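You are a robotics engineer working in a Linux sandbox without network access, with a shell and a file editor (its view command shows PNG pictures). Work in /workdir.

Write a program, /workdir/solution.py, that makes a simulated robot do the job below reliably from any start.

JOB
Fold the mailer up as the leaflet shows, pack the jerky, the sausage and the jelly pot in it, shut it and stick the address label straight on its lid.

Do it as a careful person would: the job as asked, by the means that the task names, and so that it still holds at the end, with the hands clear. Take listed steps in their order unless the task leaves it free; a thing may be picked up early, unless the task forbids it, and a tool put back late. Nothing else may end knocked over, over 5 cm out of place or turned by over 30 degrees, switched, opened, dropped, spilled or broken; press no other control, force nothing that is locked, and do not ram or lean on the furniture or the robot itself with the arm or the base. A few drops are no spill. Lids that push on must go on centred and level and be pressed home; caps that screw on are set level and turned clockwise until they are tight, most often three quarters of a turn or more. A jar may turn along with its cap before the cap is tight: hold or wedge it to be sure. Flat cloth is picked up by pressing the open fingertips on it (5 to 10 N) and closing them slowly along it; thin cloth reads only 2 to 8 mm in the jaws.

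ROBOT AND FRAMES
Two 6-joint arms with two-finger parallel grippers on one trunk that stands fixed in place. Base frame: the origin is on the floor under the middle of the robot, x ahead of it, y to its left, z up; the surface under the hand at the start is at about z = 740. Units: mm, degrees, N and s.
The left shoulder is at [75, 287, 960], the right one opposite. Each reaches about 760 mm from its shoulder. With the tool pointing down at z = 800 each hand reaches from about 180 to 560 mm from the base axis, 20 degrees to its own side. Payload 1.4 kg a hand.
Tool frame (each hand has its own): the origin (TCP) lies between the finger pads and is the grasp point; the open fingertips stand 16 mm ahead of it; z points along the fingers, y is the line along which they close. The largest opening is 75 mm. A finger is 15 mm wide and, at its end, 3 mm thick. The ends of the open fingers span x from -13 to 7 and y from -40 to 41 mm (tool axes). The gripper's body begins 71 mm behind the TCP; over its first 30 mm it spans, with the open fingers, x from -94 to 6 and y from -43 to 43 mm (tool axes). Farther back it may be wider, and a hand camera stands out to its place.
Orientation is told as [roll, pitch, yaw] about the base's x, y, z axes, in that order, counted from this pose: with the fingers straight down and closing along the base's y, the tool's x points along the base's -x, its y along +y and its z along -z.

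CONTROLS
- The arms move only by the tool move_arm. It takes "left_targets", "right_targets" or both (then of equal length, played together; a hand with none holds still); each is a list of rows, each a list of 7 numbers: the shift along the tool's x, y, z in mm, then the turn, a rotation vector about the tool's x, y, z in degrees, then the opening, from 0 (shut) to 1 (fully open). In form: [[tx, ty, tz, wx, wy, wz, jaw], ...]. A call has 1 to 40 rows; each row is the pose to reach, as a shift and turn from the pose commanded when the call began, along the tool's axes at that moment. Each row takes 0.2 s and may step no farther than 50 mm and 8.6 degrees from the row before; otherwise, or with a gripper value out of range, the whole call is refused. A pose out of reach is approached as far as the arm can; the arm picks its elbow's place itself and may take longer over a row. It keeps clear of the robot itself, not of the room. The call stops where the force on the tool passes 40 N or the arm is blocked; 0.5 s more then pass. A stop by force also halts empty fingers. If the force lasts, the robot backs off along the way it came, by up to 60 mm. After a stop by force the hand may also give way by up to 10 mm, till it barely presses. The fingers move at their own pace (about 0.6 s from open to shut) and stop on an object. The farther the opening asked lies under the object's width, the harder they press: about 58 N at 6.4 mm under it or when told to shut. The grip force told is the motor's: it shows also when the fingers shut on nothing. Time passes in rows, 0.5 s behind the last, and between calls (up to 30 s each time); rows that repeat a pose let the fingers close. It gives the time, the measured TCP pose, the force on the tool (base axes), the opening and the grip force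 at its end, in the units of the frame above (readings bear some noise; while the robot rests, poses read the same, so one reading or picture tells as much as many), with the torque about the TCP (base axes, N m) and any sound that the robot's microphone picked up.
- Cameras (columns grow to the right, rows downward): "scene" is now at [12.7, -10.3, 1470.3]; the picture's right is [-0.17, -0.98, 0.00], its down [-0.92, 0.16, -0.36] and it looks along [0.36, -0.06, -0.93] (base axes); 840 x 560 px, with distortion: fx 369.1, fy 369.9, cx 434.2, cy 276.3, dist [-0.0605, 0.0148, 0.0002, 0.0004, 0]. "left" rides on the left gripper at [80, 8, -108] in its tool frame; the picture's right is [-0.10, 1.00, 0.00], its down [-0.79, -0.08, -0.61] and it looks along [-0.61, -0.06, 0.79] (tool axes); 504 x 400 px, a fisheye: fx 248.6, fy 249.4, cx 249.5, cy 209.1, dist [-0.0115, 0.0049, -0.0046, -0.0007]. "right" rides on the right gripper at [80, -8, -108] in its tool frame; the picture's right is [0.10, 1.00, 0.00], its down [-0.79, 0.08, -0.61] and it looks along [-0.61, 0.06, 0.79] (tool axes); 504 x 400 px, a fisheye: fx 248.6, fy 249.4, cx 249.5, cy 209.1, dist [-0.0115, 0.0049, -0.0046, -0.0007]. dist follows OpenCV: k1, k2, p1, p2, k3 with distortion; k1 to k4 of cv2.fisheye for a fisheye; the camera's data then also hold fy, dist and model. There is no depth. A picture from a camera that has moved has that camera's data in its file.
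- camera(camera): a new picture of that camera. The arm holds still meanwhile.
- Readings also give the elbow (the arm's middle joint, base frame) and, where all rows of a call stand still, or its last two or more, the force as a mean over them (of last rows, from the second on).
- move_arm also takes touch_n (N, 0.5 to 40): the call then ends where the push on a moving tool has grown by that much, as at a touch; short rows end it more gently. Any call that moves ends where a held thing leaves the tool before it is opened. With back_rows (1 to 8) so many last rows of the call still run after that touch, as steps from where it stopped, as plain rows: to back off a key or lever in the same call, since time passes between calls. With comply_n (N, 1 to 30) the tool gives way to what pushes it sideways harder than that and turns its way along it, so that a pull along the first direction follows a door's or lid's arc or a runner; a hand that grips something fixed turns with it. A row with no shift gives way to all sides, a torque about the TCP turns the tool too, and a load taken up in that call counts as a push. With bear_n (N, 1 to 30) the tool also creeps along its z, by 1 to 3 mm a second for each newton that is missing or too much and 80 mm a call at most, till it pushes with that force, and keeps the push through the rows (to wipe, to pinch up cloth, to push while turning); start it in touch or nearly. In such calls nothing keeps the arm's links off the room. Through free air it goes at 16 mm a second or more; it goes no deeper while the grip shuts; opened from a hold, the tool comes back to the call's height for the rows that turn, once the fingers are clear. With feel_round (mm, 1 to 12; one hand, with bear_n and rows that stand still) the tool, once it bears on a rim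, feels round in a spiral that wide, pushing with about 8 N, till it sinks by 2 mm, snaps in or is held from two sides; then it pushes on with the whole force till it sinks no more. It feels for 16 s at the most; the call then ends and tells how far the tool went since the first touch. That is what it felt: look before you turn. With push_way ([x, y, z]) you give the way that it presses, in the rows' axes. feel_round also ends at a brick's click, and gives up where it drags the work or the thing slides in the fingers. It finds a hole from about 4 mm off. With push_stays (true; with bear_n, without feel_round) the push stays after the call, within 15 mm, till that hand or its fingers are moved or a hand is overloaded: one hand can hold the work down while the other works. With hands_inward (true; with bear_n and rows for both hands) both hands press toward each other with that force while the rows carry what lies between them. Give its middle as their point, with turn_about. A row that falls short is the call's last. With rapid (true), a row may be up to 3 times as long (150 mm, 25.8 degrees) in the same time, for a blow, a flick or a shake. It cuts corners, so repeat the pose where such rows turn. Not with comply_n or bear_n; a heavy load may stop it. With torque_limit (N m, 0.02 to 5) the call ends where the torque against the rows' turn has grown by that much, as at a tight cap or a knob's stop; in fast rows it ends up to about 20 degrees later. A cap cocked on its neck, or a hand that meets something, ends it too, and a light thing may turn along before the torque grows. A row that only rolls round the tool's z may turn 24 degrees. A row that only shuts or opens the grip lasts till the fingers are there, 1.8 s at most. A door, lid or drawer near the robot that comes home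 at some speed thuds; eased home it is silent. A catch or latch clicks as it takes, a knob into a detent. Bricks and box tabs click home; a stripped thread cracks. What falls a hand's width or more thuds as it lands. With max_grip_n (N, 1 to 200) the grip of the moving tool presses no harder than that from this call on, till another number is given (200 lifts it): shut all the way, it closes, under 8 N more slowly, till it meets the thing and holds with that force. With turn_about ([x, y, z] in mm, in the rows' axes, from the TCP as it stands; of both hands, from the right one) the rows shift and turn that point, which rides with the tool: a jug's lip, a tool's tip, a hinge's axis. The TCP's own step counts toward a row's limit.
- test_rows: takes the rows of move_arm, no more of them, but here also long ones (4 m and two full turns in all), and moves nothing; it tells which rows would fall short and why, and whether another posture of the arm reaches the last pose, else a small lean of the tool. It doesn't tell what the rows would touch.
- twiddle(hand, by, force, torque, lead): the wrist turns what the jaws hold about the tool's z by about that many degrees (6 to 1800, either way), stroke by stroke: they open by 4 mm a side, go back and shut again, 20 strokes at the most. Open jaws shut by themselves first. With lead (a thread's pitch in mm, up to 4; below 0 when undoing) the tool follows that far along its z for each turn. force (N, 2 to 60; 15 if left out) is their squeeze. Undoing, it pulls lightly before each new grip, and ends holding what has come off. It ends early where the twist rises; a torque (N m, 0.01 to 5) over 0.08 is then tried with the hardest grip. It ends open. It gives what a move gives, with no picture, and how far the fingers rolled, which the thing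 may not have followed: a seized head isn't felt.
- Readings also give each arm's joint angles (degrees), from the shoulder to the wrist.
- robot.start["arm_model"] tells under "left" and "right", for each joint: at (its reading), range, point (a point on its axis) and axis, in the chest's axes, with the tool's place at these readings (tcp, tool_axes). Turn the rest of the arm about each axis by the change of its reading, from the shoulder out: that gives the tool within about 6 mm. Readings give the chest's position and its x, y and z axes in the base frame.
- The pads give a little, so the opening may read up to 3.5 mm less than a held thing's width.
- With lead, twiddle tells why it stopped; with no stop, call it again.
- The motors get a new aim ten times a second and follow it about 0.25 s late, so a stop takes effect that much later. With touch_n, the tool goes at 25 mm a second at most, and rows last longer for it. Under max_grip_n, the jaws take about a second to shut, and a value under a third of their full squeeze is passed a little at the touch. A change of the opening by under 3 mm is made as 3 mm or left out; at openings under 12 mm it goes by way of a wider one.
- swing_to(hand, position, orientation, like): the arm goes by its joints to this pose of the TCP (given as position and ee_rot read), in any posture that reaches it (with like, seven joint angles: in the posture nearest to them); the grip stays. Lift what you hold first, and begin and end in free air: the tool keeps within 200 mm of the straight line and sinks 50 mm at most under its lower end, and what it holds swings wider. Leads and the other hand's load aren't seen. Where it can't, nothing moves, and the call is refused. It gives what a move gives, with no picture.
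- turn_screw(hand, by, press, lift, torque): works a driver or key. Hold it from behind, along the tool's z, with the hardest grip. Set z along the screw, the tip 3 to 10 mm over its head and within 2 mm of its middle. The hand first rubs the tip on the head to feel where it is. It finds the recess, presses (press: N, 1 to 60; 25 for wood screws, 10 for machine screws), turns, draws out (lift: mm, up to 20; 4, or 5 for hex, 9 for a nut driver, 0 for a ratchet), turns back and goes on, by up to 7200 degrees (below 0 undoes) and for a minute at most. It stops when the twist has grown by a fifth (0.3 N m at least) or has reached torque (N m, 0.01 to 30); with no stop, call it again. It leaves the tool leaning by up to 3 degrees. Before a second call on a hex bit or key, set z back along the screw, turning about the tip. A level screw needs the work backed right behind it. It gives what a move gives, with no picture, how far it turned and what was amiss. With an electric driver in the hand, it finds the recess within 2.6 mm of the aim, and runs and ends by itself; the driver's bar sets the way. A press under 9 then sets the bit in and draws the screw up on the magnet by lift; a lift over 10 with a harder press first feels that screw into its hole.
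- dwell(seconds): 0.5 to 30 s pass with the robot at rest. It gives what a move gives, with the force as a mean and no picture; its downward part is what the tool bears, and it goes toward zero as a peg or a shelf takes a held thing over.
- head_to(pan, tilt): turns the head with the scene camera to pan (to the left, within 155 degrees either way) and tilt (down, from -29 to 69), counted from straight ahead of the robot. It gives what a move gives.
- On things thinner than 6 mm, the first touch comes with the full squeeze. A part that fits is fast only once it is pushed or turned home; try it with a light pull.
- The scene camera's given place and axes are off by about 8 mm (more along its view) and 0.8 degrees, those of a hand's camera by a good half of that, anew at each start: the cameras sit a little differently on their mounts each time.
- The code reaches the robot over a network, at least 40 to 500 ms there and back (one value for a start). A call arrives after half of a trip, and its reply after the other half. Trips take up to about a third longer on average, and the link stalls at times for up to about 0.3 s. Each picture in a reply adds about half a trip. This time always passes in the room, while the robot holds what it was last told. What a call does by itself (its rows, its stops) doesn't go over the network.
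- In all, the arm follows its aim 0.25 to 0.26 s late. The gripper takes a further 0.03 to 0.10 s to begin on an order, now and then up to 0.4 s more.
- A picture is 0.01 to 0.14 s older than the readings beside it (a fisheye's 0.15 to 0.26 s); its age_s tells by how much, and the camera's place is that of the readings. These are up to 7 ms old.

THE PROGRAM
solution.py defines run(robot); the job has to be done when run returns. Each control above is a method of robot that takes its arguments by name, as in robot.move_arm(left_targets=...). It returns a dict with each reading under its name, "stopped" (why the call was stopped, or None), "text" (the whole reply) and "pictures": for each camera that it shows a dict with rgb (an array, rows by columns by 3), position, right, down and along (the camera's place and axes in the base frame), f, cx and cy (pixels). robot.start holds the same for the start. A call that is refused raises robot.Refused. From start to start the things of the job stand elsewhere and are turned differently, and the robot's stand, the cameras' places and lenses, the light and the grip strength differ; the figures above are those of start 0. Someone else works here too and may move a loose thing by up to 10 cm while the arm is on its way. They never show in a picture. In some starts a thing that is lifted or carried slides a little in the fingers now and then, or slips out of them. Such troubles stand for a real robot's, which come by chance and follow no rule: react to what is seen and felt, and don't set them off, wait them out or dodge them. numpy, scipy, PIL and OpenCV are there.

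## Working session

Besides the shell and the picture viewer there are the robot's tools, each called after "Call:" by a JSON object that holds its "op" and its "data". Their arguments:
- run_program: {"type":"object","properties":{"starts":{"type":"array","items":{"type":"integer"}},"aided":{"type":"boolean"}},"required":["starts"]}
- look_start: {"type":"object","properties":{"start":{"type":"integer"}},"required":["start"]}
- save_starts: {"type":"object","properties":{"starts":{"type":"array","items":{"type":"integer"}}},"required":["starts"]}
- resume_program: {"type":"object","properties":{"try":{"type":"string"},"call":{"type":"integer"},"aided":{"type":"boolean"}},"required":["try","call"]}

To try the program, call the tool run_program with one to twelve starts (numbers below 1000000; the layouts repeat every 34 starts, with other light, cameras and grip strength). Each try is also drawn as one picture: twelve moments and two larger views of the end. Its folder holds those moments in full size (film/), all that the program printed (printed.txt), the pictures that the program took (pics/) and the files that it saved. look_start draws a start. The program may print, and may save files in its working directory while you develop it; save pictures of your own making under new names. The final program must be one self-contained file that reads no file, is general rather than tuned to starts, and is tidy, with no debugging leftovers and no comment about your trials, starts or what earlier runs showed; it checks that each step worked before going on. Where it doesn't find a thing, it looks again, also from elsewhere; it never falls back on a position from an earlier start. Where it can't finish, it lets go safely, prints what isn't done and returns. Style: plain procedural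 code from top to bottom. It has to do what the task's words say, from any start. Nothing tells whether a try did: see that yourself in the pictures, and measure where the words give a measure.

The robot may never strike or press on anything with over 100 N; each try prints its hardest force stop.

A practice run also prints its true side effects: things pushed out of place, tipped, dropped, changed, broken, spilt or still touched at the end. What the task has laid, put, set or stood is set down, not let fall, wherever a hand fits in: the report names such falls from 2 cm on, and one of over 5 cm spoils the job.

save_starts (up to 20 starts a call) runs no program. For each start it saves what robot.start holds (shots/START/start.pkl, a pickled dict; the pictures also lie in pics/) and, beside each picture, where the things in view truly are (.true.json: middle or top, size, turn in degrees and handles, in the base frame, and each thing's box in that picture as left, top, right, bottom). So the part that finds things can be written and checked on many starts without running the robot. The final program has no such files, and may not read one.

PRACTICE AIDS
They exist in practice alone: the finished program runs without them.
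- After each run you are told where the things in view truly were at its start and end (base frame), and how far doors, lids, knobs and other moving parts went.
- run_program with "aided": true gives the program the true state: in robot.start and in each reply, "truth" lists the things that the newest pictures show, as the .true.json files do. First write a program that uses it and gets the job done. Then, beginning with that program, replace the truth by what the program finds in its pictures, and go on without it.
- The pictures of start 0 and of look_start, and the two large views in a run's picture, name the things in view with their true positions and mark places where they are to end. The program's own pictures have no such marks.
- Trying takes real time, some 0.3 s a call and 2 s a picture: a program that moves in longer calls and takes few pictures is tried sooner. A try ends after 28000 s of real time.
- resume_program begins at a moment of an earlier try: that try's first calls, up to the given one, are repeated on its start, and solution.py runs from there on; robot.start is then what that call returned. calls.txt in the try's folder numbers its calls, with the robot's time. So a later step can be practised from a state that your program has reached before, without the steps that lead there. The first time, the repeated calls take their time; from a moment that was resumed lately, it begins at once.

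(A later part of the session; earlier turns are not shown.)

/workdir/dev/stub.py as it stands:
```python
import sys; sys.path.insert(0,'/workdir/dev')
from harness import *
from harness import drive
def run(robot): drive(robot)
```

```bash
cd /workdir/dev; for s in 1 13; do echo "#### $s"; sed -n '/== 13/,$p' ../runs/099_start$s/log.txt | cut -c1-220 | head -70; done
```

```text
#### 1
== 13 folding in the wings of the lid call 674 t1140 real 1949
  680 crease_wings:1680 M412,-28,1 y-93 t0 lw=87 rw=87 l[-91 43 150]g2 r[ 92 44 149]g2
  681 crease_wings:1683 lw=117 rw=67 l[-72 46 149]g2 r[104 49 149]g2
  683 crease_wings:1683 lw=67 rw=117 l[-106  49 149]g2 r[ 73 48 149]g2
  685 crease_wings:1685 M414,-29,1 y-93 t0 lw=64 rw=65 l[-106  49 149]g2 r[105 51 149]g2
  695 LOOK look_at_lid:1653 d0.000 2.8s err -7.6,-2.3,0.1 
== 14 folding in the tuck flap call 695 t1179 real 2043
  698 crease_flap:1708 M419,-26,0 y-95 t0 tf=9 l[-12 97 222]g8
  699 crease_flap:1709 M423,-28,0 y-94 t0 lid=-8 tf=18 l[-13 92 220]g2
  700 crease_flap:1710 M439,-31,3 y-94 t3 lid=-14 tf=103 l[-12 97 187]g2
  702 crease_flap:1712 M439,-32,0 y-93 t0 tf=57 l[-13 98 210]g2
  703 crease_flap:1713 lid=-10 l[-14 97 208]g40
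  711 LOOK look_at_lid:1653 d0.013 2.7s err -7.9,-1.4,0.2 tf=55/57
== 15 shutting the lid call 711 t1214 real 2100
  714 enter_wings:1736 lid=-7 lw=103 rw=105 l[-77 56 142]g50 r[ 77 55 142]g50
  715 enter_wings:1738 lid=43 l[-80  0 105]g41 r[ 80  1 104]g42
  716 enter_wings:1741 M436,-32,0 y-93 t0 lid=57 lw=109 rw=109 l[-85 -5 95]g26 r[86 -5 96]g26
  717 enter_wings:1742 lw=102 rw=102 
  718 enter_wings:1743 B=91 lid=38 lw=88 rw=88 l[-159  12 143]g60 r[158 11 142]g60
  725 LOOK look_at_lid:1653 d0.000 2.7s err -8.7,-2.2,0.5 B=88/91 lid=43/38 lw=77/88
  728 tuck_flap:1764 tf=63 l[ -5 -18 163]g74
  729 tuck_flap:1764 lid=40 tf=72 l[ -3 -19 154]g74
  730 tuck_flap:1764 lid=44 tf=80 l[ -5 -19 141]g74
  731 tuck_flap:1764 lid=48 tf=90 l[ -5 -20 125]g68
  732 tuck_flap:1764 M450,-34,0 y-92 t0 lid=49 tf=92 l[ -3 -12 122]g60
  733 tuck_flap:1766 M452,-34,0 y-93 t0 lid=57 tf=95 l[ -3 -17 114]g46
  734 tuck_flap:1766 tf=91 l[ -3 -20 115]g45
  735 tuck_flap:1766 lid=62 l[ -3 -23 109]g45
  736 tuck_flap:1766 M454,-33,0 y-93 t0 lid=66 tf=89 l[ -6 -27 100]g45
  737 tuck_flap:1766 lid=69 tf=88 l[ -6 -29 93]g48
  738 tuck_flap:1767 lid=73 tf=60 l[ -6 -42 91]g72
  739 tuck_flap:1768 F=90 lid=86 tf=50 l[ -4 -49 69]g72
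  741 tuck_flap:1770 lid=62 l[ -8 -50 195]g72
  748 LOOK look_at_lid:1653 d0.000 2.5s err -9.1,-2.4,0.7 lid=67/62 tf=47/50 lw=111/89 rw=113/89
  750 raise_lid:1784 M442,-40,1 y-85 t0 lid=17 tf=43 lw=65 rw=65 l[-64 -41 190]g0
  752 raise_lid:1786 lid=20 tf=48 li=88 l[-154 -75 133]g0
  759 LOOK look_at_lid:1653 d0.000 2.7s err -7.8,-2.9,0.2 lid=22/20 tf=42/48 lw=64/65 rw=65/65
  760 enter_wings:1735 B=90 l[-179  47 140]g70
  762 enter_wings:1736 M429,-34,0 y-91 t0 lw=118 rw=72 l[-79 29 130]g50 r[ 84 33 129]g50
  763 enter_wings:1738 M420,-30,1 y-90 t0 lid=23 lw=132 rw=74 rt=95 ri=86 l[-77 17 122]g42 r[86 5 99]g41
  764 enter_wings:1741 M400,-33,1 y-89 t0 lw=134 rw=71 l[-85  7 107]g29 r[92 -7 87]g28
  765 enter_wings:1742 lw=131 
  766 enter_wings:1743 lw=80 l[-159  11 143]g60 r[158 11 141]g60
  773 LOOK look_at_lid:1653 d0.000 5.3s err -7.8,-2.7,0.5 lid=24/22 tf=48/48 lw=79/80 rw=70/70 rt=90/95 ri=90/85
  776 enter_wings:1736 M378,-25,1 y-100 t0 lw=124 l[-76 29 132]g50 r[ 77 31 133]g50
  777 enter_wings:1738 M353,-22,1 y-105 t0 lw=118 rw=68 l[-79 10 112]g42 r[ 81  2 105]g41
  778 enter_wings:1741 M339,-26,1 y-104 t0 lw=98 l[-89  2 99]g28 r[90 -9 88]g28
  780 enter_wings:1743 M337,-26,1 y-105 t0 lw=80 l[-158  12 143]g60 r[160 12 142]g60
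  787 LOOK look_at_lid:1653 d0.000 4.9s err -8.4,-2.7,1.1 lid=24/22 tf=43/48 lw=78/80 rw=67/66 rt=90/95 ri=90/85
  790 enter_wings:1736 M320,-12,1 y-116 t0 lw=123 l[-76 29 131]g50 r[ 73 31 136]g50
  791 enter_wings:1738 M288,-3,1 y-120 t0 lw=113 rw=66 l[-80  3 106]g41 r[ 81 -1 102]g41
  792 enter_wings:1741 M280,-4,1 y-118 t0 lw=98 l[-89  2 97]g28 r[91 -8 90]g28
  794 enter_wings:1743 M277,-3,1 y-118 t0 lw=80 l[-158  13 145]g60 r[159 11 144]g60
  801 LOOK look_at_lid:1653 d0.000 4.9s err -7.5,-3.9,0.8 lid=25/22 tf=40/48 lw=79/80 rw=64/65 rt=90/95 ri=90/85
  804 enter_wings:1736  l[-137  46 135]g70 r[145 45 134]g70 right hand out of reach, approached as far as the arm can:row 5 (row 5: joint 6 at its end (1 is at the shoulder); short by 10.0 mm and 0.0 degrees)
  805 enter_wings:1738  l[-130  41 134]g49 r[144 45 134]g50 right hand out of reach, approached as far as the arm can:row 1 (row 1: joint 6 at its end (1 is at the shoulder); short by 10.0 mm and 1.0 degrees)
  806 enter_wings:1741  l[-126  37 129]g41 r[144 45 133]g41 right hand out of reach, approached as far as the arm can:row 1 (row 1: joint 6 at its end (1 is at the shoulder); short by 7.0 mm and 1.0 degrees)
  808 enter_wings:1743  l[-121  32 126]g29 r[142 47 135]g30 right hand out of reach, approached as far as the arm can:row 1 (row 1: joint 6 at its end (1 is at the shoulder); short by 10.0 mm and 2.0 degrees)
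  817 LOOK look_at_lid:1653 d0.000 2.6s err -7.1,-4.2,0.7 lid=25/22 tf=39/48 lw=79/80 rw=78/65 rt=90/95 ri=90/85
  820 tuck_flap:1764 tf=54 l[ -5 16 204]g75
  821 tuck_flap:1764 tf=72 l[ -4 13 191]g75
  822 tuck_flap:1764 tf=87 l[ -3  8 178]g75
  823 tuck_flap:1764 tf=98 rw=64 l[ -3  2 164]g68
  824 tuck_flap:1764 tf=110 l[ -3  1 150]g60
  825 tuck_flap:1766 M274,-2,0 y-117 t0 tf=125 l[ -3  8 146]g44
  826 tuck_flap:1766 tf=128 l[ -1 10 144]g45 STOP stopped in row 1 (left hand): the held thing left the tool; the commanded pose is now the measured one
  828 tuck_flap:1766 tf=132 l[ 0  7 140]g45
  829 tuck_flap:1766 tf=137 rw=62 l[ 1  4 134]g45
  830 tuck_flap:1766 M260,6,1 y-115 t0 l[ 1 -9 124]g45
  831 tuck_flap:1766 tf=141 l[ 3 -8 124]g46
#### 13
== 13 folding in the wings of the lid call 625 t1120 real 1864
  629 crease_wings:1677 lid=-11 lw=0 l[-127  78 143]g8 r[127 77 143]g9
  631 crease_wings:1680 M411,-24,0 y-92 t0 lw=86 rw=88 l[-93 43 150]g2 r[ 93 45 149]g2
  632 crease_wings:1683 lw=116 rw=68 l[-74 47 149]g2 r[105 48 149]g2
  634 crease_wings:1683 M413,-23,0 y-93 t0 lw=67 rw=118 l[-104  50 150]g2 r[ 74 50 150]g2
  636 crease_wings:1685 M415,-24,0 y-92 t0 lw=64 rw=66 l[-106  50 149]g2 r[106 52 149]g2
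  646 LOOK look_at_lid:1653 d0.000 2.8s err -14.0,-5.3,-0.2 
== 14 folding in the tuck flap call 646 t1161 real 1946
  649 crease_flap:1708 M423,-22,0 y-94 t0 lid=-7 tf=8 rw=65 l[-12 93 218]g7 STOP stopped in row 2 (left hand): the held thing left the tool; the commanded pose is now the measured one
  652 crease_flap:1709 M427,-22,0 y-93 t0 tf=18 l[-14 94 217]g2
  653 crease_flap:1710 M431,-25,1 y-93 t1 lid=-19 tf=107 l[-14 97 185]g2
  655 crease_flap:1712 M431,-27,0 y-92 t0 lid=-16 tf=60 l[-12 98 205]g2
  656 crease_flap:1713 lid=-14 l[-14 98 205]g40
  666 LOOK look_at_lid:1653 d0.000 2.9s err -14.5,-5.0,-0.2 lid=-14/-14
== 15 shutting the lid call 666 t1201 real 2018
  669 enter_wings:1736 lid=-9 lw=104 rw=104 l[-79 61 144]g50 r[ 77 59 142]g50
  670 enter_wings:1738 M429,-27,0 y-92 t0 lid=44 lw=108 l[-79  0 105]g42 r[ 81  0 104]g42
  671 enter_wings:1741 M427,-27,0 y-92 t0 lid=56 lw=116 rw=108 l[-84 -4 98]g27 r[86 -3 95]g28
  673 enter_wings:1743 B=91 lid=38 lw=88 rw=88 l[-158  11 141]g61 r[158 11 144]g60
  680 LOOK look_at_lid:1653 d0.000 2.8s err -15.4,-5.5,0.4 lid=43/38 lw=78/88
  683 tuck_flap:1764 tf=65 l[ -4 -19 162]g75
  684 tuck_flap:1764 lid=40 tf=74 l[ -4 -20 151]g75
  685 tuck_flap:1764 lid=43 tf=83 l[ -4 -19 137]g75
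  686 tuck_flap:1764 lid=46 tf=91 l[ -5 -19 126]g68
  687 tuck_flap:1764 M438,-27,0 y-94 t0 lid=49 tf=93 l[ -5 -13 121]g60
  688 tuck_flap:1766 lid=56 tf=105 l[ -4 -16 115]g44
  689 tuck_flap:1766 tf=101 l[ -5 -18 114]g43
  690 tuck_flap:1766 lid=62 tf=98 l[ -5 -23 108]g43
  691 tuck_flap:1766 lid=65 tf=96 l[ -5 -28 101]g43
  692 tuck_flap:1766 lid=68 tf=93 l[ -6 -30 94]g49
  693 tuck_flap:1767 lid=74 tf=62 l[ -5 -44 89]g72
  694 tuck_flap:1768 F=91 lid=86 tf=51 l[ -5 -50 68]g72
  696 tuck_flap:1770 lid=62 l[ -7 -52 192]g72
  703 LOOK look_at_lid:1653 d0.000 2.8s err -15.0,-6.1,0.7 F=88/91 lid=67/62 tf=47/50 lw=110/89 rw=113/89
  705 raise_lid:1784 M427,-34,1 y-86 t0 B=90 lid=17 tf=43 lw=66 rw=65 l[-63 -43 190]g0
  707 raise_lid:1786 lid=20 tf=50 rt=91 l[-154 -76 131]g0
  714 LOOK look_at_lid:1653 d0.000 2.6s err -14.0,-5.9,-0.5 lid=22/20 tf=40/50 lw=67/67 rw=64/65
  717 enter_wings:1736 M414,-26,0 y-92 t0 lw=121 rw=72 l[-79 28 131]g50 r[ 84 33 129]g50
  718 enter_wings:1738 M401,-22,1 y-94 t0 lid=23 lw=137 rt=95 ri=86 l[-76 17 124]g42 r[87 -1 96]g42
  719 enter_wings:1741 M395,-22,1 y-95 t0 lw=163 l[-74 19 128]g29 r[90 -1 94]g28
  720 enter_wings:1742 rw=71 
  721 enter_wings:1743 M393,-22,1 y-94 t0 lw=95 l[-159  11 144]g60 r[159 12 143]g60
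  728 LOOK look_at_lid:1653 d0.000 2.6s err -12.4,-5.6,0.8 lid=24/22 tf=42/50 lw=90/95 rw=72/70 rt=90/95 ri=90/85
  731 tuck_flap:1764 tf=53 l[ -6 18 205]g75
  732 tuck_flap:1764 tf=68 l[ -4 14 194]g75
  733 tuck_flap:1764 tf=83 l[ -4 10 181]g75
  734 tuck_flap:1764 tf=97 l[ -3  1 164]g68
  735 tuck_flap:1764 tf=106 l[ -3  0 154]g60
  736 tuck_flap:1766 M389,-22,1 y-94 t0 tf=121 l[ -1  8 149]g43
  737 tuck_flap:1766 tf=130 l[ 1  7 142]g43
  738 tuck_flap:1766 tf=136 l[ 2  6 135]g43
  739 tuck_flap:1766 M351,-18,1 y-94 t0 tf=140 rw=69 l[ -3 -25 113]g43
  741 tuck_flap:1766 M343,-17,1 y-95 t0 tf=146 l[ -2 -20 108]g44
  742 tuck_flap:1766 M341,-17,1 y-95 t0 tf=143 l[ -1 -19 107]g49
  743 tuck_flap:1767 M341,-17,6 y-95 t5 tf=92 rw=65 l[ -3 -30 107]g72
  744 tuck_flap:1768 M342,-17,9 y-95 t8 tf=98 l[ 1 -21 104]g72
  745 tuck_flap:1769 B=87 lid=25 
  746 tuck_flap:1770 M336,-18,1 y-93 t0 lid=19 tf=63 l[ -6 -53 191]g72
  747 look_at_lid:1652 M346,-6,1 y-100 t0 tf=69 l[-377 -52 225]g75
  749 seen lid=23
  753 LOOK look_at_lid:1653 d0.000 5.3s err -13.7,-5.9,0.2 lid=23/23 tf=68/69 lw=94/95 rw=65/65 rt=90/95 ri=90/85
  754 enter_wings:1735 B=89 l[-180  46 138]g70
  756 enter_wings:1736 M327,8,0 y-111 t0 lw=128 l[-76 27 132]g50 r[ 75 31 135]g50
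  757 enter_wings:1738 M301,16,1 y-114 t0 l[-79  8 111]g41 r[ 81  4 109]g44
  758 enter_wings:1741 M288,15,1 y-111 t0 lw=124 rw=64 l[-87  2 100]g27 r[91 -9 89]g28
  759 enter_wings:1742 lw=121 
  760 enter_wings:1743 lw=95 l[-159  11 143]g60 r[158 11 143]g60
  767 LOOK look_at_lid:1653 d0.000 5.4s err -14.2,-5.6,0.3 lid=24/22 tf=63/69 lw=90/95 rw=62/63 rt=90/95 ri=90/85
  770 enter_wings:1736  l[-112  41 134]g70 r[117 44 134]g70 right hand out of reach, approached as far as the arm can:row 8 (row 8: joint 6 at its end (1 is at the shoulder); short by 6.0 mm and 0.0 degrees)
  771 enter_wings:1738  l[-106  37 132]g49 r[116 44 134]g49 right hand out of reach, approached as far as the arm can:row 1 (row 1: joint 6 at its end (1 is at the shoulder); short by 7.0 mm and 1.0 degrees)
```

```bash
cd /workdir/dev; for s in 2 22 25; do echo "#### $s"; sed -n '/== 15/,$p' ../runs/099_start$s/log.txt | cut -c1-150 | head -24; done; echo; grep -h "" ../runs/084*/log.txt | head -0; ls ../runs | tail -40 | tr '\n' ' '
```

```text
#### 2
== 15 shutting the lid call 655 t1337 real 2322
  658 enter_wings:1736 lid=-8 lw=105 rw=102 l[-78 56 142]g50 r[ 77 57 143]g50
  659 enter_wings:1738 lid=44 lw=106 l[-80  0 105]g42 r[ 80  0 104]g42
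  660 enter_wings:1741 M421,-41,0 y-94 t0 lid=57 lw=110 rw=99 l[-87 -5 95]g28 r[87 -5 95]g28
  661 enter_wings:1742 rw=97 
  662 enter_wings:1743 B=91 lid=36 lw=87 rw=87 l[-160  11 142]g60 r[159 12 143]g60
  669 LOOK look_at_lid:1653 d0.000 2.7s err -2.8,-2.4,0.1 lid=41/36 tf=54/58 lw=80/87
  672 tuck_flap:1764 tf=63 l[ -5 -17 166]g75
  673 tuck_flap:1764 lid=38 tf=72 l[ -5 -16 159]g75
  674 tuck_flap:1764 lid=42 tf=83 l[ -4 -19 142]g75
  675 tuck_flap:1764 M423,-42,0 y-94 t0 lid=46 tf=93 l[ -5 -18 127]g68
  676 tuck_flap:1764 M430,-42,0 y-94 t0 tf=96 l[ -4 -13 123]g60
  677 tuck_flap:1766 M432,-43,0 y-94 t0 lid=52 tf=109 l[ -4 -13 120]g43
  678 tuck_flap:1766 M435,-43,0 y-94 t0 lid=55 tf=102 l[ -4 -18 117]g44
  679 tuck_flap:1766 lid=59 l[ -4 -21 111]g44
  681 tuck_flap:1766 M439,-45,0 y-94 t0 F=91 l[ 1 -21 106]g48
  682 tuck_flap:1767 lid=73 tf=62 l[ -3 -43 91]g73
  683 tuck_flap:1768 lid=86 tf=51 lw=89 rw=89 l[ -5 -48 68]g73
  684 tuck_flap:1769 tf=49 
  685 tuck_flap:1770 lid=62 l[ -6 -51 192]g72
  692 LOOK look_at_lid:1653 d0.000 2.3s err -4.2,-1.6,0.4 F=88/91 lid=67/62 tf=47/49 lw=111/89 rw=108/89
  694 raise_lid:1784 M427,-50,1 y-87 t0 lid=18 tf=43 lw=66 rw=66 l[-65 -42 190]g0
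  696 raise_lid:1786 M428,-52,0 y-87 t0 lid=21 tf=49 l[-153 -75 131]g0
  703 LOOK look_at_lid:1653 d0.000 2.4s err -2.0,-1.2,0.1 lid=23/21 tf=42/49 lw=66/66 rw=65/65
#### 22
== 15 shutting the lid call 766 t1282 real 2121
  769 enter_wings:1736 lid=-8 lw=104 rw=106 l[-77 58 143]g50 r[ 76 55 143]g50
  770 enter_wings:1738 M403,-34,0 y-93 t0 lid=44 rw=104 l[-81  0 103]g42 r[ 81  1 103]g42
  771 enter_wings:1741 M401,-34,0 y-93 t0 lid=57 lw=101 rw=106 l[-89 -4 94]g28 r[87 -3 95]g28
  772 enter_wings:1742 lw=99 
  773 enter_wings:1743 B=91 lid=36 lw=87 rw=87 l[-159  12 143]g60 r[159 12 143]g60
  780 LOOK look_at_lid:1653 d0.000 2.8s err 1.4,6.6,0.9 lid=40/36 tf=54/58 lw=80/87
  783 tuck_flap:1764 tf=61 l[ -5 -15 170]g75
  784 tuck_flap:1764 lid=37 tf=73 l[ -4 -15 157]g75
  785 tuck_flap:1764 lid=41 tf=81 l[ -4 -17 143]g75
  786 tuck_flap:1764 lid=45 tf=92 l[ -5 -15 130]g68
  787 tuck_flap:1764 M408,-34,0 y-95 t0 tf=95 l[ -5 -13 126]g60
  788 tuck_flap:1766 lid=53 tf=106 l[ -5 -14 120]g43
  789 tuck_flap:1766 M412,-34,0 y-95 t0 lid=57 tf=101 l[ -5 -19 115]g43
  790 tuck_flap:1766 lid=59 l[ -4 -22 111]g43
  791 tuck_flap:1766 M415,-35,0 y-95 t0 l[ -1 -20 110]g43
  792 tuck_flap:1766 lid=69 tf=89 l[ -2 -30 92]g48
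  793 tuck_flap:1767 lid=73 tf=61 l[ -5 -43 90]g72
  794 tuck_flap:1768 lid=86 tf=50 lw=89 rw=89 l[ -5 -49 69]g72
  795 tuck_flap:1769 F=91 
  796 tuck_flap:1770 lid=62 l[ -7 -50 194]g72
  803 LOOK look_at_lid:1653 d0.000 2.5s err 1.1,5.2,1.3 lid=66/62 tf=48/50 lw=118/89 rw=82/89
  805 raise_lid:1784 M404,-40,1 y-88 t0 lid=18 tf=42 lw=65 rw=65 l[-64 -41 189]g0
  807 raise_lid:1786 lid=20 tf=48 l[-153 -75 131]g0
#### 25
== 15 shutting the lid call 778 t1652 real 2819
  781 enter_wings:1736 lid=-4 lw=104 rw=104 l[-79 52 140]g50 r[ 77 50 141]g50
  782 enter_wings:1738 M423,-41,0 y-92 t0 lid=42 lw=106 l[-80  2 104]g41 r[ 81  1 103]g42
  783 enter_wings:1741 M420,-41,0 y-92 t0 lid=54 lw=110 rw=108 l[-86 -2 96]g28 r[86 -3 96]g28
  785 enter_wings:1743 B=91 lid=34 lw=87 rw=87 l[-160  12 142]g60 r[159 11 142]g60
  792 LOOK look_at_lid:1653 d0.000 2.4s err 6.1,-0.6,0.1 lid=39/34 tf=47/52 lw=83/87
  795 tuck_flap:1764 tf=56 l[ -4 -12 178]g75
  796 tuck_flap:1764 lid=37 tf=67 l[ -5 -15 163]g75
  797 tuck_flap:1764 lid=41 tf=78 l[ -3 -19 146]g75
  798 tuck_flap:1764 lid=43 tf=86 l[ -4 -17 137]g68
  799 tuck_flap:1764 M435,-43,0 y-94 t0 lid=48 tf=89 l[ -5 -10 125]g60
  800 tuck_flap:1766 lid=54 tf=94 lw=88 l[ -5 -13 121]g44
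  801 tuck_flap:1766 lid=59 tf=90 rw=88 l[ -5 -19 115]g44
  802 tuck_flap:1766 lid=63 l[ -5 -23 108]g44
  803 tuck_flap:1766 lid=67 tf=88 l[ -5 -27 101]g44
  804 tuck_flap:1766 lid=70 tf=86 l[ -5 -30 93]g48
  805 tuck_flap:1767 lid=75 tf=57 l[ -6 -44 88]g72
  806 tuck_flap:1768 F=90 lid=86 tf=47 l[ -6 -49 69]g72
  808 tuck_flap:1770 lid=62 l[ -6 -51 193]g72
  815 LOOK look_at_lid:1653 d0.000 2.2s err 5.8,-0.7,0.4 F=88/91 lid=67/62 tf=45/47 lw=114/89 rw=110/89
  817 raise_lid:1784 M424,-48,1 y-87 t1 lid=17 tf=40 lw=66 rw=66 l[-64 -41 192]g0
  819 raise_lid:1786 M425,-51,0 y-87 t0 lid=20 tf=45 l[-154 -74 132]g0
  826 LOOK look_at_lid:1653 d0.000 2.3s err 7.4,0.2,0.4 lid=22/20 tf=39/45 lw=66/66 rw=64/66
  827 enter_wings:1735 B=90 l[-179  45 138]g70

079_start17 079_start31 079_start4 080_start4 081_start4 082_start4 083_start4 084_start4 085_start1 085_start17 085_start2 085_start22 085_start31 085_start9 086_start22 087_start22 088_start22 089_start0 089_start1 089_start10 089_start13 089_start25 089_start30 090_start30 091_start30 092_start30 093_start30 094_start30 095_start30 096_start30 097_start30 098_start30 099_start1 099_start13 099_start17 099_start2 099_start22 099_start25 099_start31 099_start9 
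```

```bash
cd /workdir/dev; sed -n '/== 15/,/== 16/p' ../runs/084_start4/log.txt | cut -c1-150 | head -40; cat clr.py
```

```text
== 15 shutting the lid call 580 t1026 real 0
  583 enter_wings:1701 lid=-17 lw=98 rw=105 l[-81 72 144]g50 r[ 79 69 145]g50
  584 enter_wings:1703 M406,-22,0 y-90 t0 lid=45 lw=101 rw=103 l[-80  0 103]g42 r[ 82  0 102]g42
  585 enter_wings:1706 M404,-22,0 y-90 t0 lid=60 lw=96 rw=102 l[-89 -5 93]g28 r[89 -5 92]g28
  587 enter_wings:1708 lid=42 lw=88 rw=88 l[-159  11 142]g60 r[160 11 144]g60
  588 look_at_lid:1617 B=91 l[-375 -57 221]g75
  592 LOOK look_at_lid:1618 d0.000 2.4s err 0.5,-3.2,-0.1 lid=46/42 lw=75/88 rw=93/88
  595 tuck_flap:1729 tf=71 l[ -4 -23 149]g75
  596 tuck_flap:1729 tf=79 l[ -4 -20 143]g75
  597 tuck_flap:1729 lid=44 tf=88 l[ -4 -17 134]g75
  598 tuck_flap:1729 M406,-23,0 y-90 t0 lid=48 tf=95 l[ -4 -17 122]g68
  599 tuck_flap:1729 lid=49 tf=101 l[ -4 -15 118]g60
  600 tuck_flap:1731 M408,-22,0 y-90 t0 lid=53 tf=121 l[ -4 -13 114]g43
  601 tuck_flap:1731 tf=118 l[ -4 -16 115]g44
  602 tuck_flap:1731 lid=54 tf=116 l[ -4 -19 113]g43
  603 tuck_flap:1731 lid=60 l[ -3 -25 104]g44
  604 tuck_flap:1731 lid=66 tf=110 l[ -3 -29 95]g46
  605 tuck_flap:1732 lid=72 tf=103 l[ -5 -44 89]g72
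  606 tuck_flap:1733 lid=91 tf=88 l[ -7 -50 64]g72
  613 LOOK look_at_lid:1618 d0.000 2.5s err 1.4,-3.0,-0.4 lid=100/91 tf=99/88 lw=67/89
== 16 sticking the label on call 613 t1109 real 105
import sys; sys.path.insert(0,'/workdir/dev')
from main import *
import main
from scipy.spatial import cKDTree
np.set_printoptions(precision=1,suppress=True,linewidth=200)
S.errors={'scene':np.zeros(6),'left':np.zeros(15),'right':np.zeros(15)}
def fill(outline,c=3):
    o=np.array(outline,np.float32); g=np.mgrid[o[:,0].min():o[:,0].max()+.1:c,o[:,1].min():o[:,1].max()+.1:c].reshape(2,-1).T
    g=g[[cv2.pointPolygonTest(o,tuple(map(float,p)),False)>=0 for p in g]]
    return np.vstack([np.c_[g,np.full(len(g),1.5)],closed_line([(x,y,1.5) for x,y in outline],c)])
FACE={n:fill(p[3]) for n,p in PANELS.items()}
def frames(box):
    F={'floor':(rot(Z,box['yaw']),vec(box['x'],box['y'],TABLE_Z))}
    for name in HINGES:
        parent,hinge,(dx,dy),_=PANELS[name]; (R,p),fold,hinge=F[parent],rot((dy,-dx,0),box[name]),vec(*hinge,1.5)
        F[name]=R@fold,p+R@(hinge-fold@hinge)
    return F
class Card:
    def __init__(s,box,skip=()):
        F=frames(box); N=[n for n in F if n not in skip]; s.P=np.vstack([FACE[n]@F[n][0].T+F[n][1] for n in N]); s.n=np.concatenate([[n]*len(FACE[n]) for n in N]); s.t=cKDTree(s.P)
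    def clear(s,pose,dmin=14):
        H=hand_points(pose[2] or 0); H=H[16-H[:,2]>=dmin]; W=pose[0]+H@pose[1].T; d,i=s.t.query(W,distance_upper_bound=40); d=np.minimum(d-1.5,38); dt=W[:,2]-TABLE_Z
        k=np.argmin(np.minimum(d,dt)); return min(d[k],dt[k]),('table' if dt[k]<d[k] else s.n[min(i[k],len(s.n)-1)]),H[k].round()
_c={}
def hand_points(gap):
    gap=round(gap/4)*4
    if gap in _c: return _c[gap]
    P=[]
    for d in np.r_[0:40:4,40:88:6]:
        x0=np.interp(d,[0,20,40,60,76,87],[-6,-21,-38,-55,-94,-94]); x1=7+3*min(d/60,1); t=np.interp(d,[0,30,87],[3,8,30])
        for s in(1,-1):
            for x in np.linspace(x0,x1,int((x1-x0)/5)+2): P.append((x,s*(gap/2+t*np.interp(x,[x0,x0*.5,7],[.6,1,1])),16-d)); P.append((x,s*gap/2,16-d))
    for z in(-71,-85,-101):
        for x in np.arange(-94,7,10):
            for y in np.arange(-60,61,10):
                if z==-71 or abs(y)==60 or x in(-94,6): P.append((x,y,z))
    for z in range(-105,-230,-12):
        for a in range(0,360,24): P.append((-44+33*cos_sin(a)[0],33*cos_sin(a)[1],z))
    for x in range(10,75,8): P.append((x,0,-105))
    for a in(-1,0,1):
        for b in(-1,0,1):
            for c in(-1,0,1): P.append((90+17*a,18*b,-118+17*c))
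    _c[gap]=np.array(P,float); return _c[gap]
def setbox(x=385,y=-30,yaw=-90,**k):
    S.box={'x':x,'y':y,'yaw':yaw,**dict.fromkeys(HINGES,0),**{n.replace('_',' '):v for n,v in k.items()}}; return S.box
```

```bash
cd /workdir/dev; for s in 9; do echo "#### $s"; sed -n '/== 6/,$p' ../runs/099_start$s/log.txt | grep -v "hook:\|creep_to\|fold_ear:" | cut -c1-200 | head -75; done
```

```text
#### 9
== 6 folding in the right ears call 288 t493 real 801
  331 LOOK fold_ears:1539 d0.014 1.3s err -5.0,-3.3,-0.7 F=84/84 B=64/65 rfe=89/88 rbe=91/92
  333 right_back_w:1419 B=66 r[108 178 78]g0
  334 right_back_w:1420 B=74 r[107 161 94]g0
  335 right_back_w:1420 B=80 rw=2 r[102 150 122]g0
  336 right_back_w:1420 B=86 lid=-30 r[106 131 131]g0
  337 right_back_w:1420 B=92 lid=-27 r[106 113 140]g0
  338 right_back_w:1420 lid=-17 rw=4 r[106 94 146]g0
  339 right_back_w:1420 lid=-4 rw=7 r[105 70 151]g0
  340 right_back_w:1420 M388,175,0 y-90 t0 lid=0 rw=10 r[107 57 151]g0
  343 right_back_w:1422 B=83 lid=-10 rw=2 r[178 116 136]g0
  346 right_front_:1435 F=92 r[ 82 -75 46]g0
  347 right_front_:1436 F=88 r[ 80 -96 107]g0
  350 LOOK right_walls:1527 d0.011 0.8s err -4.9,-3.8,-0.6 B=78/82 lid=-2/-10
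== 7 locking the right side call 350 t602 real 1004
  383 raise_side:1446 ro=87 rt=7 ri=6 r[ 98 -7 128]g0
  386 LOOK raise_side:1448 d0.007 0.7s err -6.3,-1.1,-0.9 B=77/83 lid=-2/-10 ro=86/88 rt=4/7 ri=8/6
  387 roll_over:1469 rfe=90 ro=90 r[120  4 110]g75
  388 roll_over:1470 rt=82 ri=34 r[89 -6 61]g72
  389 lock_side:1497 B=86 rt=97 ri=63 r[92 20 28]g29
  391 lock_side:1501 M391,181,1 y-91 t0 B=83 rbe=90 rt=70 ri=110 r[93 23 22]g9 STOP stopped in row 1 (left hand): the force on the tool passed its limit at 40 N (the readings are from after
  421 LOOK fold_side:1556 d0.002 0.9s err -5.4,-4.1,0.2 lid=-9/-12 ro=96/90 rt=93/69 ri=92/109
  426 LOOK fold_side:1560 d0.002 1.7s err -5.5,-4.0,0.2 rw=-2/1 ro=97/90 rt=86/69 ri=70/109
  433 right_back_w:1420 B=85 r[106 105 139]g0
  434 right_back_w:1420 B=87 lid=-8 rw=3 r[106 94 146]g0
  435 right_back_w:1420 B=90 rt=49 ri=66 r[104 83 148]g0
  436 right_back_w:1420 B=92 lid=-5 rw=5 r[105 74 151]g0
  437 right_back_w:1420 lid=-2 r[106 67 151]g0
  438 right_back_w:1420 lid=1 rw=8 r[106 61 151]g0
  440 right_back_w:1420 M389,181,0 y-92 t0 r[107 55 151]g0
  442 right_back_w:1422 B=83 rfe=88 rw=2 r[179 117 136]g0
  443 right_back_w:1423 lid=-10 r[178 116 170]g0
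  444 right_front_:1434 ro=52 r[ 80 -104 109]g0
  445 right_front_:1435 M393,182,0 y-89 t0 rbe=92 rt=51 r[ 80 -73 50]g0
  449 LOOK right_walls:1527 d0.010 0.8s err -4.4,-3.3,-0.6 B=78/83 lid=-1/-10 rw=-2/2 ro=97/51 rt=86/51 ri=70/65
  451 regain_side:1484 rfe=90 ro=90 rt=49 ri=63 r[72 -5 65]g62
  452 lock_side:1497 B=85 rbe=89 rt=73 ri=92 r[93 19 21]g30
  453 lock_side:1500 ro=89 ri=90 r[90 24 18]g30
  454 lock_side:1501 M394,184,0 y-89 t0 rt=69 ri=111 r[96 25 18]g8
  455 lock_side:1504 B=83 ro=90 ri=108 r[94 26 18]g13
  456 lock_side:1505 rbe=91 r[94 32 26]g12
  457 lock_side:1507 ri=111 r[95 32 26]g8
  459 lock_side:1509 rbe=90 r[99 31 21]g20
  469 lock_side:1509 ri=109 r[99 31 21]g20
  474 fold_side:1552 lid=-11 l[-44 -23 99]g0
  481 LOOK fold_side:1556 d0.002 0.8s err -5.8,-4.3,-0.1 lid=-9/-11 rw=-2/1 ro=96/90 rt=93/69 ri=92/109
  486 LOOK fold_side:1560 d0.002 1.5s err -5.9,-4.3,-0.2 rw=-2/1 ro=96/90 rt=87/69 ri=70/109
  493 right_back_w:1420 B=85 r[106 104 139]g0
  494 right_back_w:1420 lid=-7 rw=3 r[106 93 146]g0
  495 right_back_w:1420 B=89 r[105 84 148]g0
  496 right_back_w:1420 B=91 lid=-4 rw=5 r[105 75 151]g0
  497 right_back_w:1420 lid=0 rw=6 r[106 66 151]g0
  498 right_back_w:1420 lid=2 rw=8 r[105 61 151]g0
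  499 right_back_w:1420 M392,183,0 y-90 t0 r[108 56 152]g0
  502 right_back_w:1422 lid=-8 rw=1 r[179 116 135]g0
  504 right_front_:1434 M348,200,0 y-122 t0 lid=-0 tf=-4 rw=21 r[ 93 -41 133]g0
  505 right_front_:1435 M344,206,0 y-127 t0 lid=-6 rw=13 ro=52 rt=51 ri=64 r[ 92 -44 79]g0 STOP stopped in row 7 (right hand): the force on the tool passed its limit at 40 N (the readings are from aft
  507 right_front_:1436 M338,207,0 y-130 t0 rfe=88 rw=23 r[101 -89 91]g0
  510 LOOK right_walls:1527 d0.038 4.2s err -21.3,-25.5,0.1 F=83/87 B=99/92 lid=-17/-6 tf=0/-4 lfe=-9/-13 lbe=-4/-10 rw=-2/23 ro=96/51 rt=87/52 ri=70/65
  511 regain_side:1483 B=84 rw=16 r[167 -13 129]g75
  512 regain_side:1484  r[165 -15 127]g75 right hand out of reach, approached as far as the arm can:row 2 (row 2: the arm would meet the robot's body; short by 13.0 mm and 0.0 degrees)
  514 lock_side:1497  r[165 -15 126]g62 right hand out of reach, approached as far as the arm can:row 1 (row 1: the arm would meet the robot's body; short by 7.0 mm and 2.0 degrees)
  516 lock_side:1500  r[161 -11 114]g30 right hand out of reach, approached as far as the arm can:row 4 (row 4: the arm would meet the robot's body; short by 6.0 mm and 2.0 degrees)
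  520 lock_side:1505  r[143  2 81]g14 right hand out of reach, approached as far as the arm can:row 10 (row 10: the arm would meet the robot's body; short by 5.0 mm and 2.0 degrees)
  523 lock_side:1508  r[141  2 82]g0 right hand out of reach, approached as far as the arm can:row 1 (row 1: the arm would meet the robot's body; short by 6.0 mm and 2.0 degrees)
  525 lock_side:1509  r[140  2 82]g4 right hand out of reach, approached as far as the arm can:row 1 (row 1: the arm would meet the robot's body; short by 20.0 mm and 7.0 degrees)
  527 lock_side:1510  r[141  2 81]g20 right hand out of reach, approached as far as the arm can:row 1 (row 1: the arm would meet the robot's body; short by 8.0 mm and 2.0 degrees)
  529 lock_side:1513  r[141  2 81]g20 right hand out of reach, approached as far as the arm can:row 1 (row 1: the arm would meet the robot's body; short by 8.0 mm and 3.0 degrees)
  532 lock_side:1508  r[141  2 81]g0 right hand out of reach, approached as far as the arm can:row 1 (row 1: the arm would meet the robot's body; short by 7.0 mm and 2.0 degrees)
  534 lock_side:1509  r[141  2 81]g4 right hand out of reach, approached as far as the arm can:row 1 (row 1: the arm would meet the robot's body; short by 20.0 mm and 7.0 degrees)
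  536 lock_side:1510  r[141  2 81]g20 right hand out of reach, approached as far as the arm can:row 1 (row 1: the arm would meet the robot's body; short by 8.0 mm and 2.0 degrees)
  538 lock_side:1513  r[141  2 81]g20 right hand out of reach, approached as far as the arm can:row 1 (row 1: the arm would meet the robot's body; short by 8.0 mm and 3.0 degrees)
  541 lock_side:1508  r[141  2 81]g0 right hand out of reach, approached as far as the arm can:row 1 (row 1: the arm would meet the robot's body; short by 6.0 mm and 2.0 degrees)
  543 lock_side:1509  r[141  2 81]g4 right hand out of reach, approached as far as the arm can:row 1 (row 1: the arm would meet the robot's body; short by 20.0 mm and 7.0 degrees)
  545 lock_side:1510  r[141  2 81]g20 right hand out of reach, approached as far as the arm can:row 1 (row 1: the arm would meet the robot's body; short by 8.0 mm and 2.0 degrees)
```

```bash
cd /workdir/dev; for s in 1 2 9 13 17 22 25 31; do echo "#### $s"; grep "lock_side\|regain_side\|LOOK fold_side\|== [79]\|LOOK right_walls" ../runs/099_start$s/log.txt | awk '/LOOK right_walls/||/click/||/==/||/LOOK fold_side/' | cut -c1-190 | head -16; done
```

```text
#### 1
  365 LOOK right_walls:1527 d0.008 0.7s err -8.6,-1.4,0.8 lid=-6/-4
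== 7 locking the right side call 365 t641 real 1056
  414 lock_side:1509 rt=87 ri=92 r[99 30 17]g20 heard:click, click
  427 LOOK fold_side:1556 d0.010 0.9s err -8.2,-2.5,0.3 
== 9 locking the left side call 516 t899 real 1601
  560 lock_side:1505 lt=91 li=90 l[-93 32 20]g15 heard:click, click
  576 LOOK fold_side:1556 d0.010 0.8s err -7.7,-1.9,-0.2 
#### 2
  337 LOOK right_walls:1527 d0.019 0.7s err -1.3,-0.1,-0.2 lid=-8/-6 rw=-2/2
== 7 locking the right side call 337 t691 real 1138
  392 lock_side:1509 rt=86 ri=94 r[100 32 18]g19 heard:click, click
  403 LOOK fold_side:1556 d0.021 0.8s err -2.0,-0.7,-1.0 
== 9 locking the left side call 504 t1020 real 1796
  545 lock_side:1505 B=89 lbe=90 lt=91 li=89 l[-97 34 21]g14 heard:click, click
  561 LOOK fold_side:1556 d0.014 0.8s err -2.3,-1.7,-0.6 
#### 9
  350 LOOK right_walls:1527 d0.011 0.8s err -4.9,-3.8,-0.6 B=78/82 lid=-2/-10
== 7 locking the right side call 350 t602 real 1004
  421 LOOK fold_side:1556 d0.002 0.9s err -5.4,-4.1,0.2 lid=-9/-12 ro=96/90 rt=93/69 ri=92/109
  426 LOOK fold_side:1560 d0.002 1.7s err -5.5,-4.0,0.2 rw=-2/1 ro=97/90 rt=86/69 ri=70/109
  449 LOOK right_walls:1527 d0.010 0.8s err -4.4,-3.3,-0.6 B=78/83 lid=-1/-10 rw=-2/2 ro=97/51 rt=86/51 ri=70/65
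  481 LOOK fold_side:1556 d0.002 0.8s err -5.8,-4.3,-0.1 lid=-9/-11 rw=-2/1 ro=96/90 rt=93/69 ri=92/109
  486 LOOK fold_side:1560 d0.002 1.5s err -5.9,-4.3,-0.2 rw=-2/1 ro=96/90 rt=87/69 ri=70/109
  510 LOOK right_walls:1527 d0.038 4.2s err -21.3,-25.5,0.1 F=83/87 B=99/92 lid=-17/-6 tf=0/-4 lfe=-9/-13 lbe=-4/-10 rw=-2/23 ro=96/51 rt=87/52 ri=70/65
  562 LOOK fold_side:1556 d0.009 0.7s err -6.1,-2.6,0.2 B=77/84 lid=-19/-11 lbe=-5/-10 rw=-2/16 ro=51/51 rt=91/52 ri=90/65
  567 LOOK fold_side:1560 d0.011 1.5s err -5.7,-2.1,0.1 B=78/84 lid=-19/-11 lbe=-5/-10 rw=-1/16 rt=76/52 ri=55/65
#### 13
  376 LOOK right_walls:1527 d0.006 0.7s err -14.1,-4.6,0.1 rfe=86/89
== 7 locking the right side call 376 t694 real 1137
  429 lock_side:1509 rt=85 ri=94 r[100 31 19]g19 heard:click, click
  442 LOOK fold_side:1556 d0.005 0.8s err -13.8,-4.3,-0.1 
== 9 locking the left side call 498 t908 real 1535
  544 lock_side:1509 lt=88 li=91 l[-100  29  16]g19 heard:click, click
  557 LOOK fold_side:1556 d0.002 0.8s err -13.1,-4.8,-0.9 lbe=84/90 lo=99/90
#### 17
  384 LOOK right_walls:1527 d0.060 4.8s err 3.7,-0.5,2.3 F=90/84 B=85/72 lid=1/-33 lbe=-4/-14 rbe=97/49
== 7 locking the right side call 384 t711 real 1190
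  422 lock_side:1509  r[98 24 15]g19 heard:click, click
  435 LOOK fold_side:1556 d0.016 0.8s err 1.2,6.4,3.9 F=89/84 B=80/72 lid=-84/-33 lbe=-4/-14 rfe=85/90 rbe=85/49 ro=90/-0 rt=90/0 ri=90/0
#### 22
  440 LOOK right_walls:1527 d0.000 0.8s err 2.8,4.6,0.8 lid=-7/-5
== 7 locking the right side call 440 t757 real 1212
  538 lock_side:1509 rt=90 ri=90 r[103 35 20]g20 heard:click, click
  549 LOOK fold_side:1556 d0.000 0.7s err 2.4,4.5,0.4 rfe=83/90 rbe=83/90 ro=97/90 ri=93/89
== 9 locking the left side call 618 t1026 real 1706
  657 lock_side:1504 lt=80 li=99 l[-95 26 14]g14 heard:click, click
  672 LOOK fold_side:1556 d0.000 0.8s err 3.4,4.4,1.0 
#### 25
  339 LOOK right_walls:1527 d0.012 0.7s err 6.7,0.5,0.4 F=91/88 lid=-3/-3 rfe=86/89
== 7 locking the right side call 339 t717 real 1158
  406 LOOK fold_side:1556 d0.009 0.8s err 7.2,-1.2,-0.1 rfe=85/90 rbe=85/90 ro=102/90 rt=94/70 ri=93/107
  411 LOOK fold_side:1560 d0.009 1.7s err 7.1,-1.0,-0.1 rfe=84/90 rbe=83/90 ro=102/90 rt=85/70 ri=74/107
  434 LOOK right_walls:1527 d0.053 4.0s err 6.8,0.3,-0.1 lid=-0/-2 rfe=84/89 rbe=83/86 ro=102/50 rt=85/50 ri=74/66
  466 LOOK fold_side:1556 d0.010 0.7s err 8.0,-0.7,0.3 rfe=86/90 rbe=87/90 rt=94/69 ri=93/109
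  471 LOOK fold_side:1560 d0.011 1.5s err 7.9,-0.7,0.3 rfe=84/90 rbe=84/90 ro=101/90 rt=62/69 ri=72/109
  494 LOOK right_walls:1527 d0.054 4.4s err 7.2,-0.2,0.0 lid=-0/-2 rfe=84/90 ro=101/50 rt=62/50 ri=72/66
  509 lock_side:1509 ri=99 r[102 34 20]g20 heard:click, click
  520 LOOK fold_side:1556 d0.012 0.7s err 7.9,-1.3,0.5 
== 9 locking the left side call 609 t1307 real 2268
  660 lock_side:1509 lt=90 li=90 l[-103  34  17]g19 heard:click, click
  671 LOOK fold_side:1556 d0.013 0.7s err 7.5,-0.4,0.6 
#### 31
  396 LOOK right_walls:1527 d0.002 0.7s err -0.4,3.0,0.2 F=85/88 rw=-2/2
== 7 locking the right side call 396 t714 real 1146
  470 LOOK fold_side:1556 d0.000 0.8s err -2.4,1.8,-0.4 ro=95/90 rt=93/70 ri=92/106
  475 LOOK fold_side:1560 d0.000 1.6s err -2.3,1.8,-0.3 rfe=86/90 ro=95/90 rt=89/70 ri=70/106
  498 LOOK right_walls:1527 d0.015 0.7s err -0.7,2.8,0.4 B=89/88 ro=95/52 rt=89/53 ri=70/63
  537 LOOK fold_side:1556 d0.006 0.8s err -1.8,1.5,0.1 rw=-0/33 ro=97/90 rt=93/70 ri=92/107
  542 LOOK fold_side:1560 d0.006 1.6s err -1.8,1.5,0.1 rw=-0/33 ro=97/90 rt=92/70 ri=67/107
  565 LOOK right_walls:1527 d0.016 0.7s err 0.2,2.3,0.3 rfe=91/88 rw=-0/43 ro=97/52 rt=92/52 ri=67/63
  599 LOOK fold_side:1556 d0.000 5.1s err 294.2,831.3,-99.7 F=88/82 B=88/82 lid=15/-20 rw=-0/61 ro=57/89 rt=90/72
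  604 LOOK fold_side:1560 d0.000 1.6s err 296.1,824.3,-94.9 F=61/82 B=86/82 lid=12/-20 rw=-0/61 ro=56/89 rt=47/72 ri=70/88
```

```bash
cd /workdir/dev; for s in 1 13 22 25 31 17; do echo "#### $s"; sed -n '/== 7/,/== 8/p' ../runs/099_start$s/log.txt | grep  "lock_side\|roll_over" | cut -c1-170 | sed 's/STOP stopped in row/STOP/; s/lock_side://' | head -$([ $s = 25 ] && echo 34 || echo 17); done; sed -n 1494,1514p main.py
```

```text
#### 1
  400 roll_over:1469 ro=90 r[122 -1 103]g75
  401 roll_over:1470 rt=82 ri=30 r[ 91 -12 62]g72
  402 1497 B=85 rt=93 ri=66 r[91 21 27]g29
  404 1501 M396,-20,0 y-90 t0 rt=69 ri=111 r[96 27 17]g9
  405 1504 ri=107 r[95 26 15]g14
  407 1507 ri=112 r[95 35 24]g8
  409 1509 ri=109 r[97 31 19]g20
  412 1507 ri=110 r[95 35 25]g8
  414 1509 rt=87 ri=92 r[99 30 17]g20 heard:click, click
  415 1510 rt=91 ri=88 r[98 29 15]g20
  416 1514 B=87 r[95 34 23]g34
#### 13
  414 roll_over:1469 ro=90 r[122  3 106]g75
  415 roll_over:1470 rt=88 ri=22 r[91 -8 64]g72
  416 1497 rt=96 ri=62 r[91 20 29]g30
  417 1500 B=86 rt=98 r[91 25 19]g30
  418 1501 M399,71,1 y-91 t0 rt=69 ri=111 r[95 26 20]g9 STOP 1 (left hand): the force on the tool passed its limit at 40 N (the readings are from
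  420 1504 B=84 ri=107 r[93 27 20]g13
  422 1507 ri=110 r[95 31 24]g9
  429 1509 rt=85 ri=94 r[100 31 19]g19 heard:click, click
  430 1510 rt=89 ri=90 r[99 31 18]g19
  431 1514 B=87 r[92 35 25]g34
#### 22
  524 roll_over:1469 rbe=90 ro=90 r[122  0 103]g75
  525 roll_over:1470 rt=96 ri=14 r[91 -9 62]g72
  526 1497 rt=99 ri=59 r[91 21 28]g28
  527 1500 ri=61 r[90 25 21]g29
  528 1501 M385,18,0 y-91 t0 rt=71 ri=109 r[97 27 21]g9
  529 1504 rt=69 r[96 26 16]g14
  538 1509 rt=90 ri=90 r[103 35 20]g20 heard:click, click
  540 1514 B=87 r[94 34 23]g35
#### 25
  375 roll_over:1469 ro=90 r[123 -1 103]g75
  376 roll_over:1470 rt=66 ri=47 r[ 90 -11 61]g72
  377 1497 B=84 rt=90 ri=68 r[91 20 26]g30
  379 1501 rt=70 ri=110 r[98 26 17]g9
  391 1513 ri=106 r[96 35 23]g13
  392 1507 ri=111 r[97 35 24]g9
  394 1509 ri=109 r[100 32 20]g19
  396 1513 ri=107 r[96 36 24]g13
  437 1497 ro=89 ri=92 r[92 20 25]g29
  439 1501 ri=111 r[97 26 15]g8
  440 1504 ri=107 r[96 26 15]g14
  442 1507 ro=90 ri=110 r[98 37 23]g8
  446 1513 F=87 r[96 36 24]g14
  497 1497 ro=89 ri=93 r[93 20 24]g31
  499 1501 M377,-30,0 y-91 t0 ri=111 r[98 27 15]g8
  500 1504 ri=107 r[97 26 15]g14
  502 1507 ro=90 ri=111 r[98 36 23]g8
  504 1509 ri=109 r[100 33 20]g20
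  509 1509 ri=99 r[102 34 20]g20 heard:click, click
  510 1510 B=86 ri=89 r[102 32 17]g20
  511 1514 B=87 r[99 32 22]g34
#### 31
  436 roll_over:1469 ro=90 r[117  2 110]g75
  437 roll_over:1470 ro=88 rt=98 ri=14 r[87 -7 61]g72
  438 1497 ro=90 ri=60 r[90 21 28]g28
  440 1501 M399,164,1 y-88 t0 rt=70 ri=110 r[94 25 26]g9 STOP 1 (left hand): the force on the tool passed its limit at 40 N (the readings are fro
  441 1501 M398,166,1 y-89 t0 l[-45 -15  5]g0
  443 1505 rt=69 r[92 33 25]g15
  444 1507 ri=111 r[93 33 25]g9
  446 1509 ri=109 r[95 31 20]g19
  449 1507 ri=111 r[92 33 25]g9
  451 1509 ri=109 r[95 31 19]g20
  454 1507 ri=111 r[92 34 26]g9
  456 1509 ri=109 r[96 32 20]g19
  458 1513 ri=106 r[90 34 26]g14
  460 1515 lid=-12 r[ 89 33 107]g35
  501 1497 B=84 rw=37 rt=76 ri=91 r[94 19 21]g30
  502 1500 rw=33 ri=89 r[91 25 18]g30
  503 1501 rt=69 ri=111 r[96 26 18]g8
#### 17
  416 1501  r[92 8 12]g9 STOP 1 (left hand): the force on the tool passed its limit at 40 N (the readings are from after
  422 1509  r[98 24 15]g19 heard:click, click

def lock_side(side, shift):
    """Squeeze the walls together and press the tabs into their slots."""
    move(side, *(rolling(side, shift, angle, 0, force, gap) for angle, force, gap in (
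        (200, 3, 62), (212, 3, 52), (225, 2, 44), (240, 1, 34), (250, 1, 30))), step=6)
    for height in (12, 16):  # the top must be free to rise while the tabs sweep over the floor
        move(side, astride(side, shift, height, 30, pitch=35), step=5)
        jaws(side, 0)
        if jaw_gap(side) < 15:
            break
    jaws(side, 14)
    move(side, astride(side, shift, 18, 14, 3), step=5)
    for _ in range(3):
        jaws(side, 0)
        move(side, astride(side, shift, 18, 0, 15, 5), step=6)
        move(side, astride(side, shift, 18, 20, 15, 5))
        move(side, astride(side, shift, 18, 20, 20, 4), step=8)
        if S.clicks >= 2:
            break
        move(side, astride(side, shift, 22, 14, 2), step=8)
    move(side, astride(side, shift, 25, 35), step=8)
```

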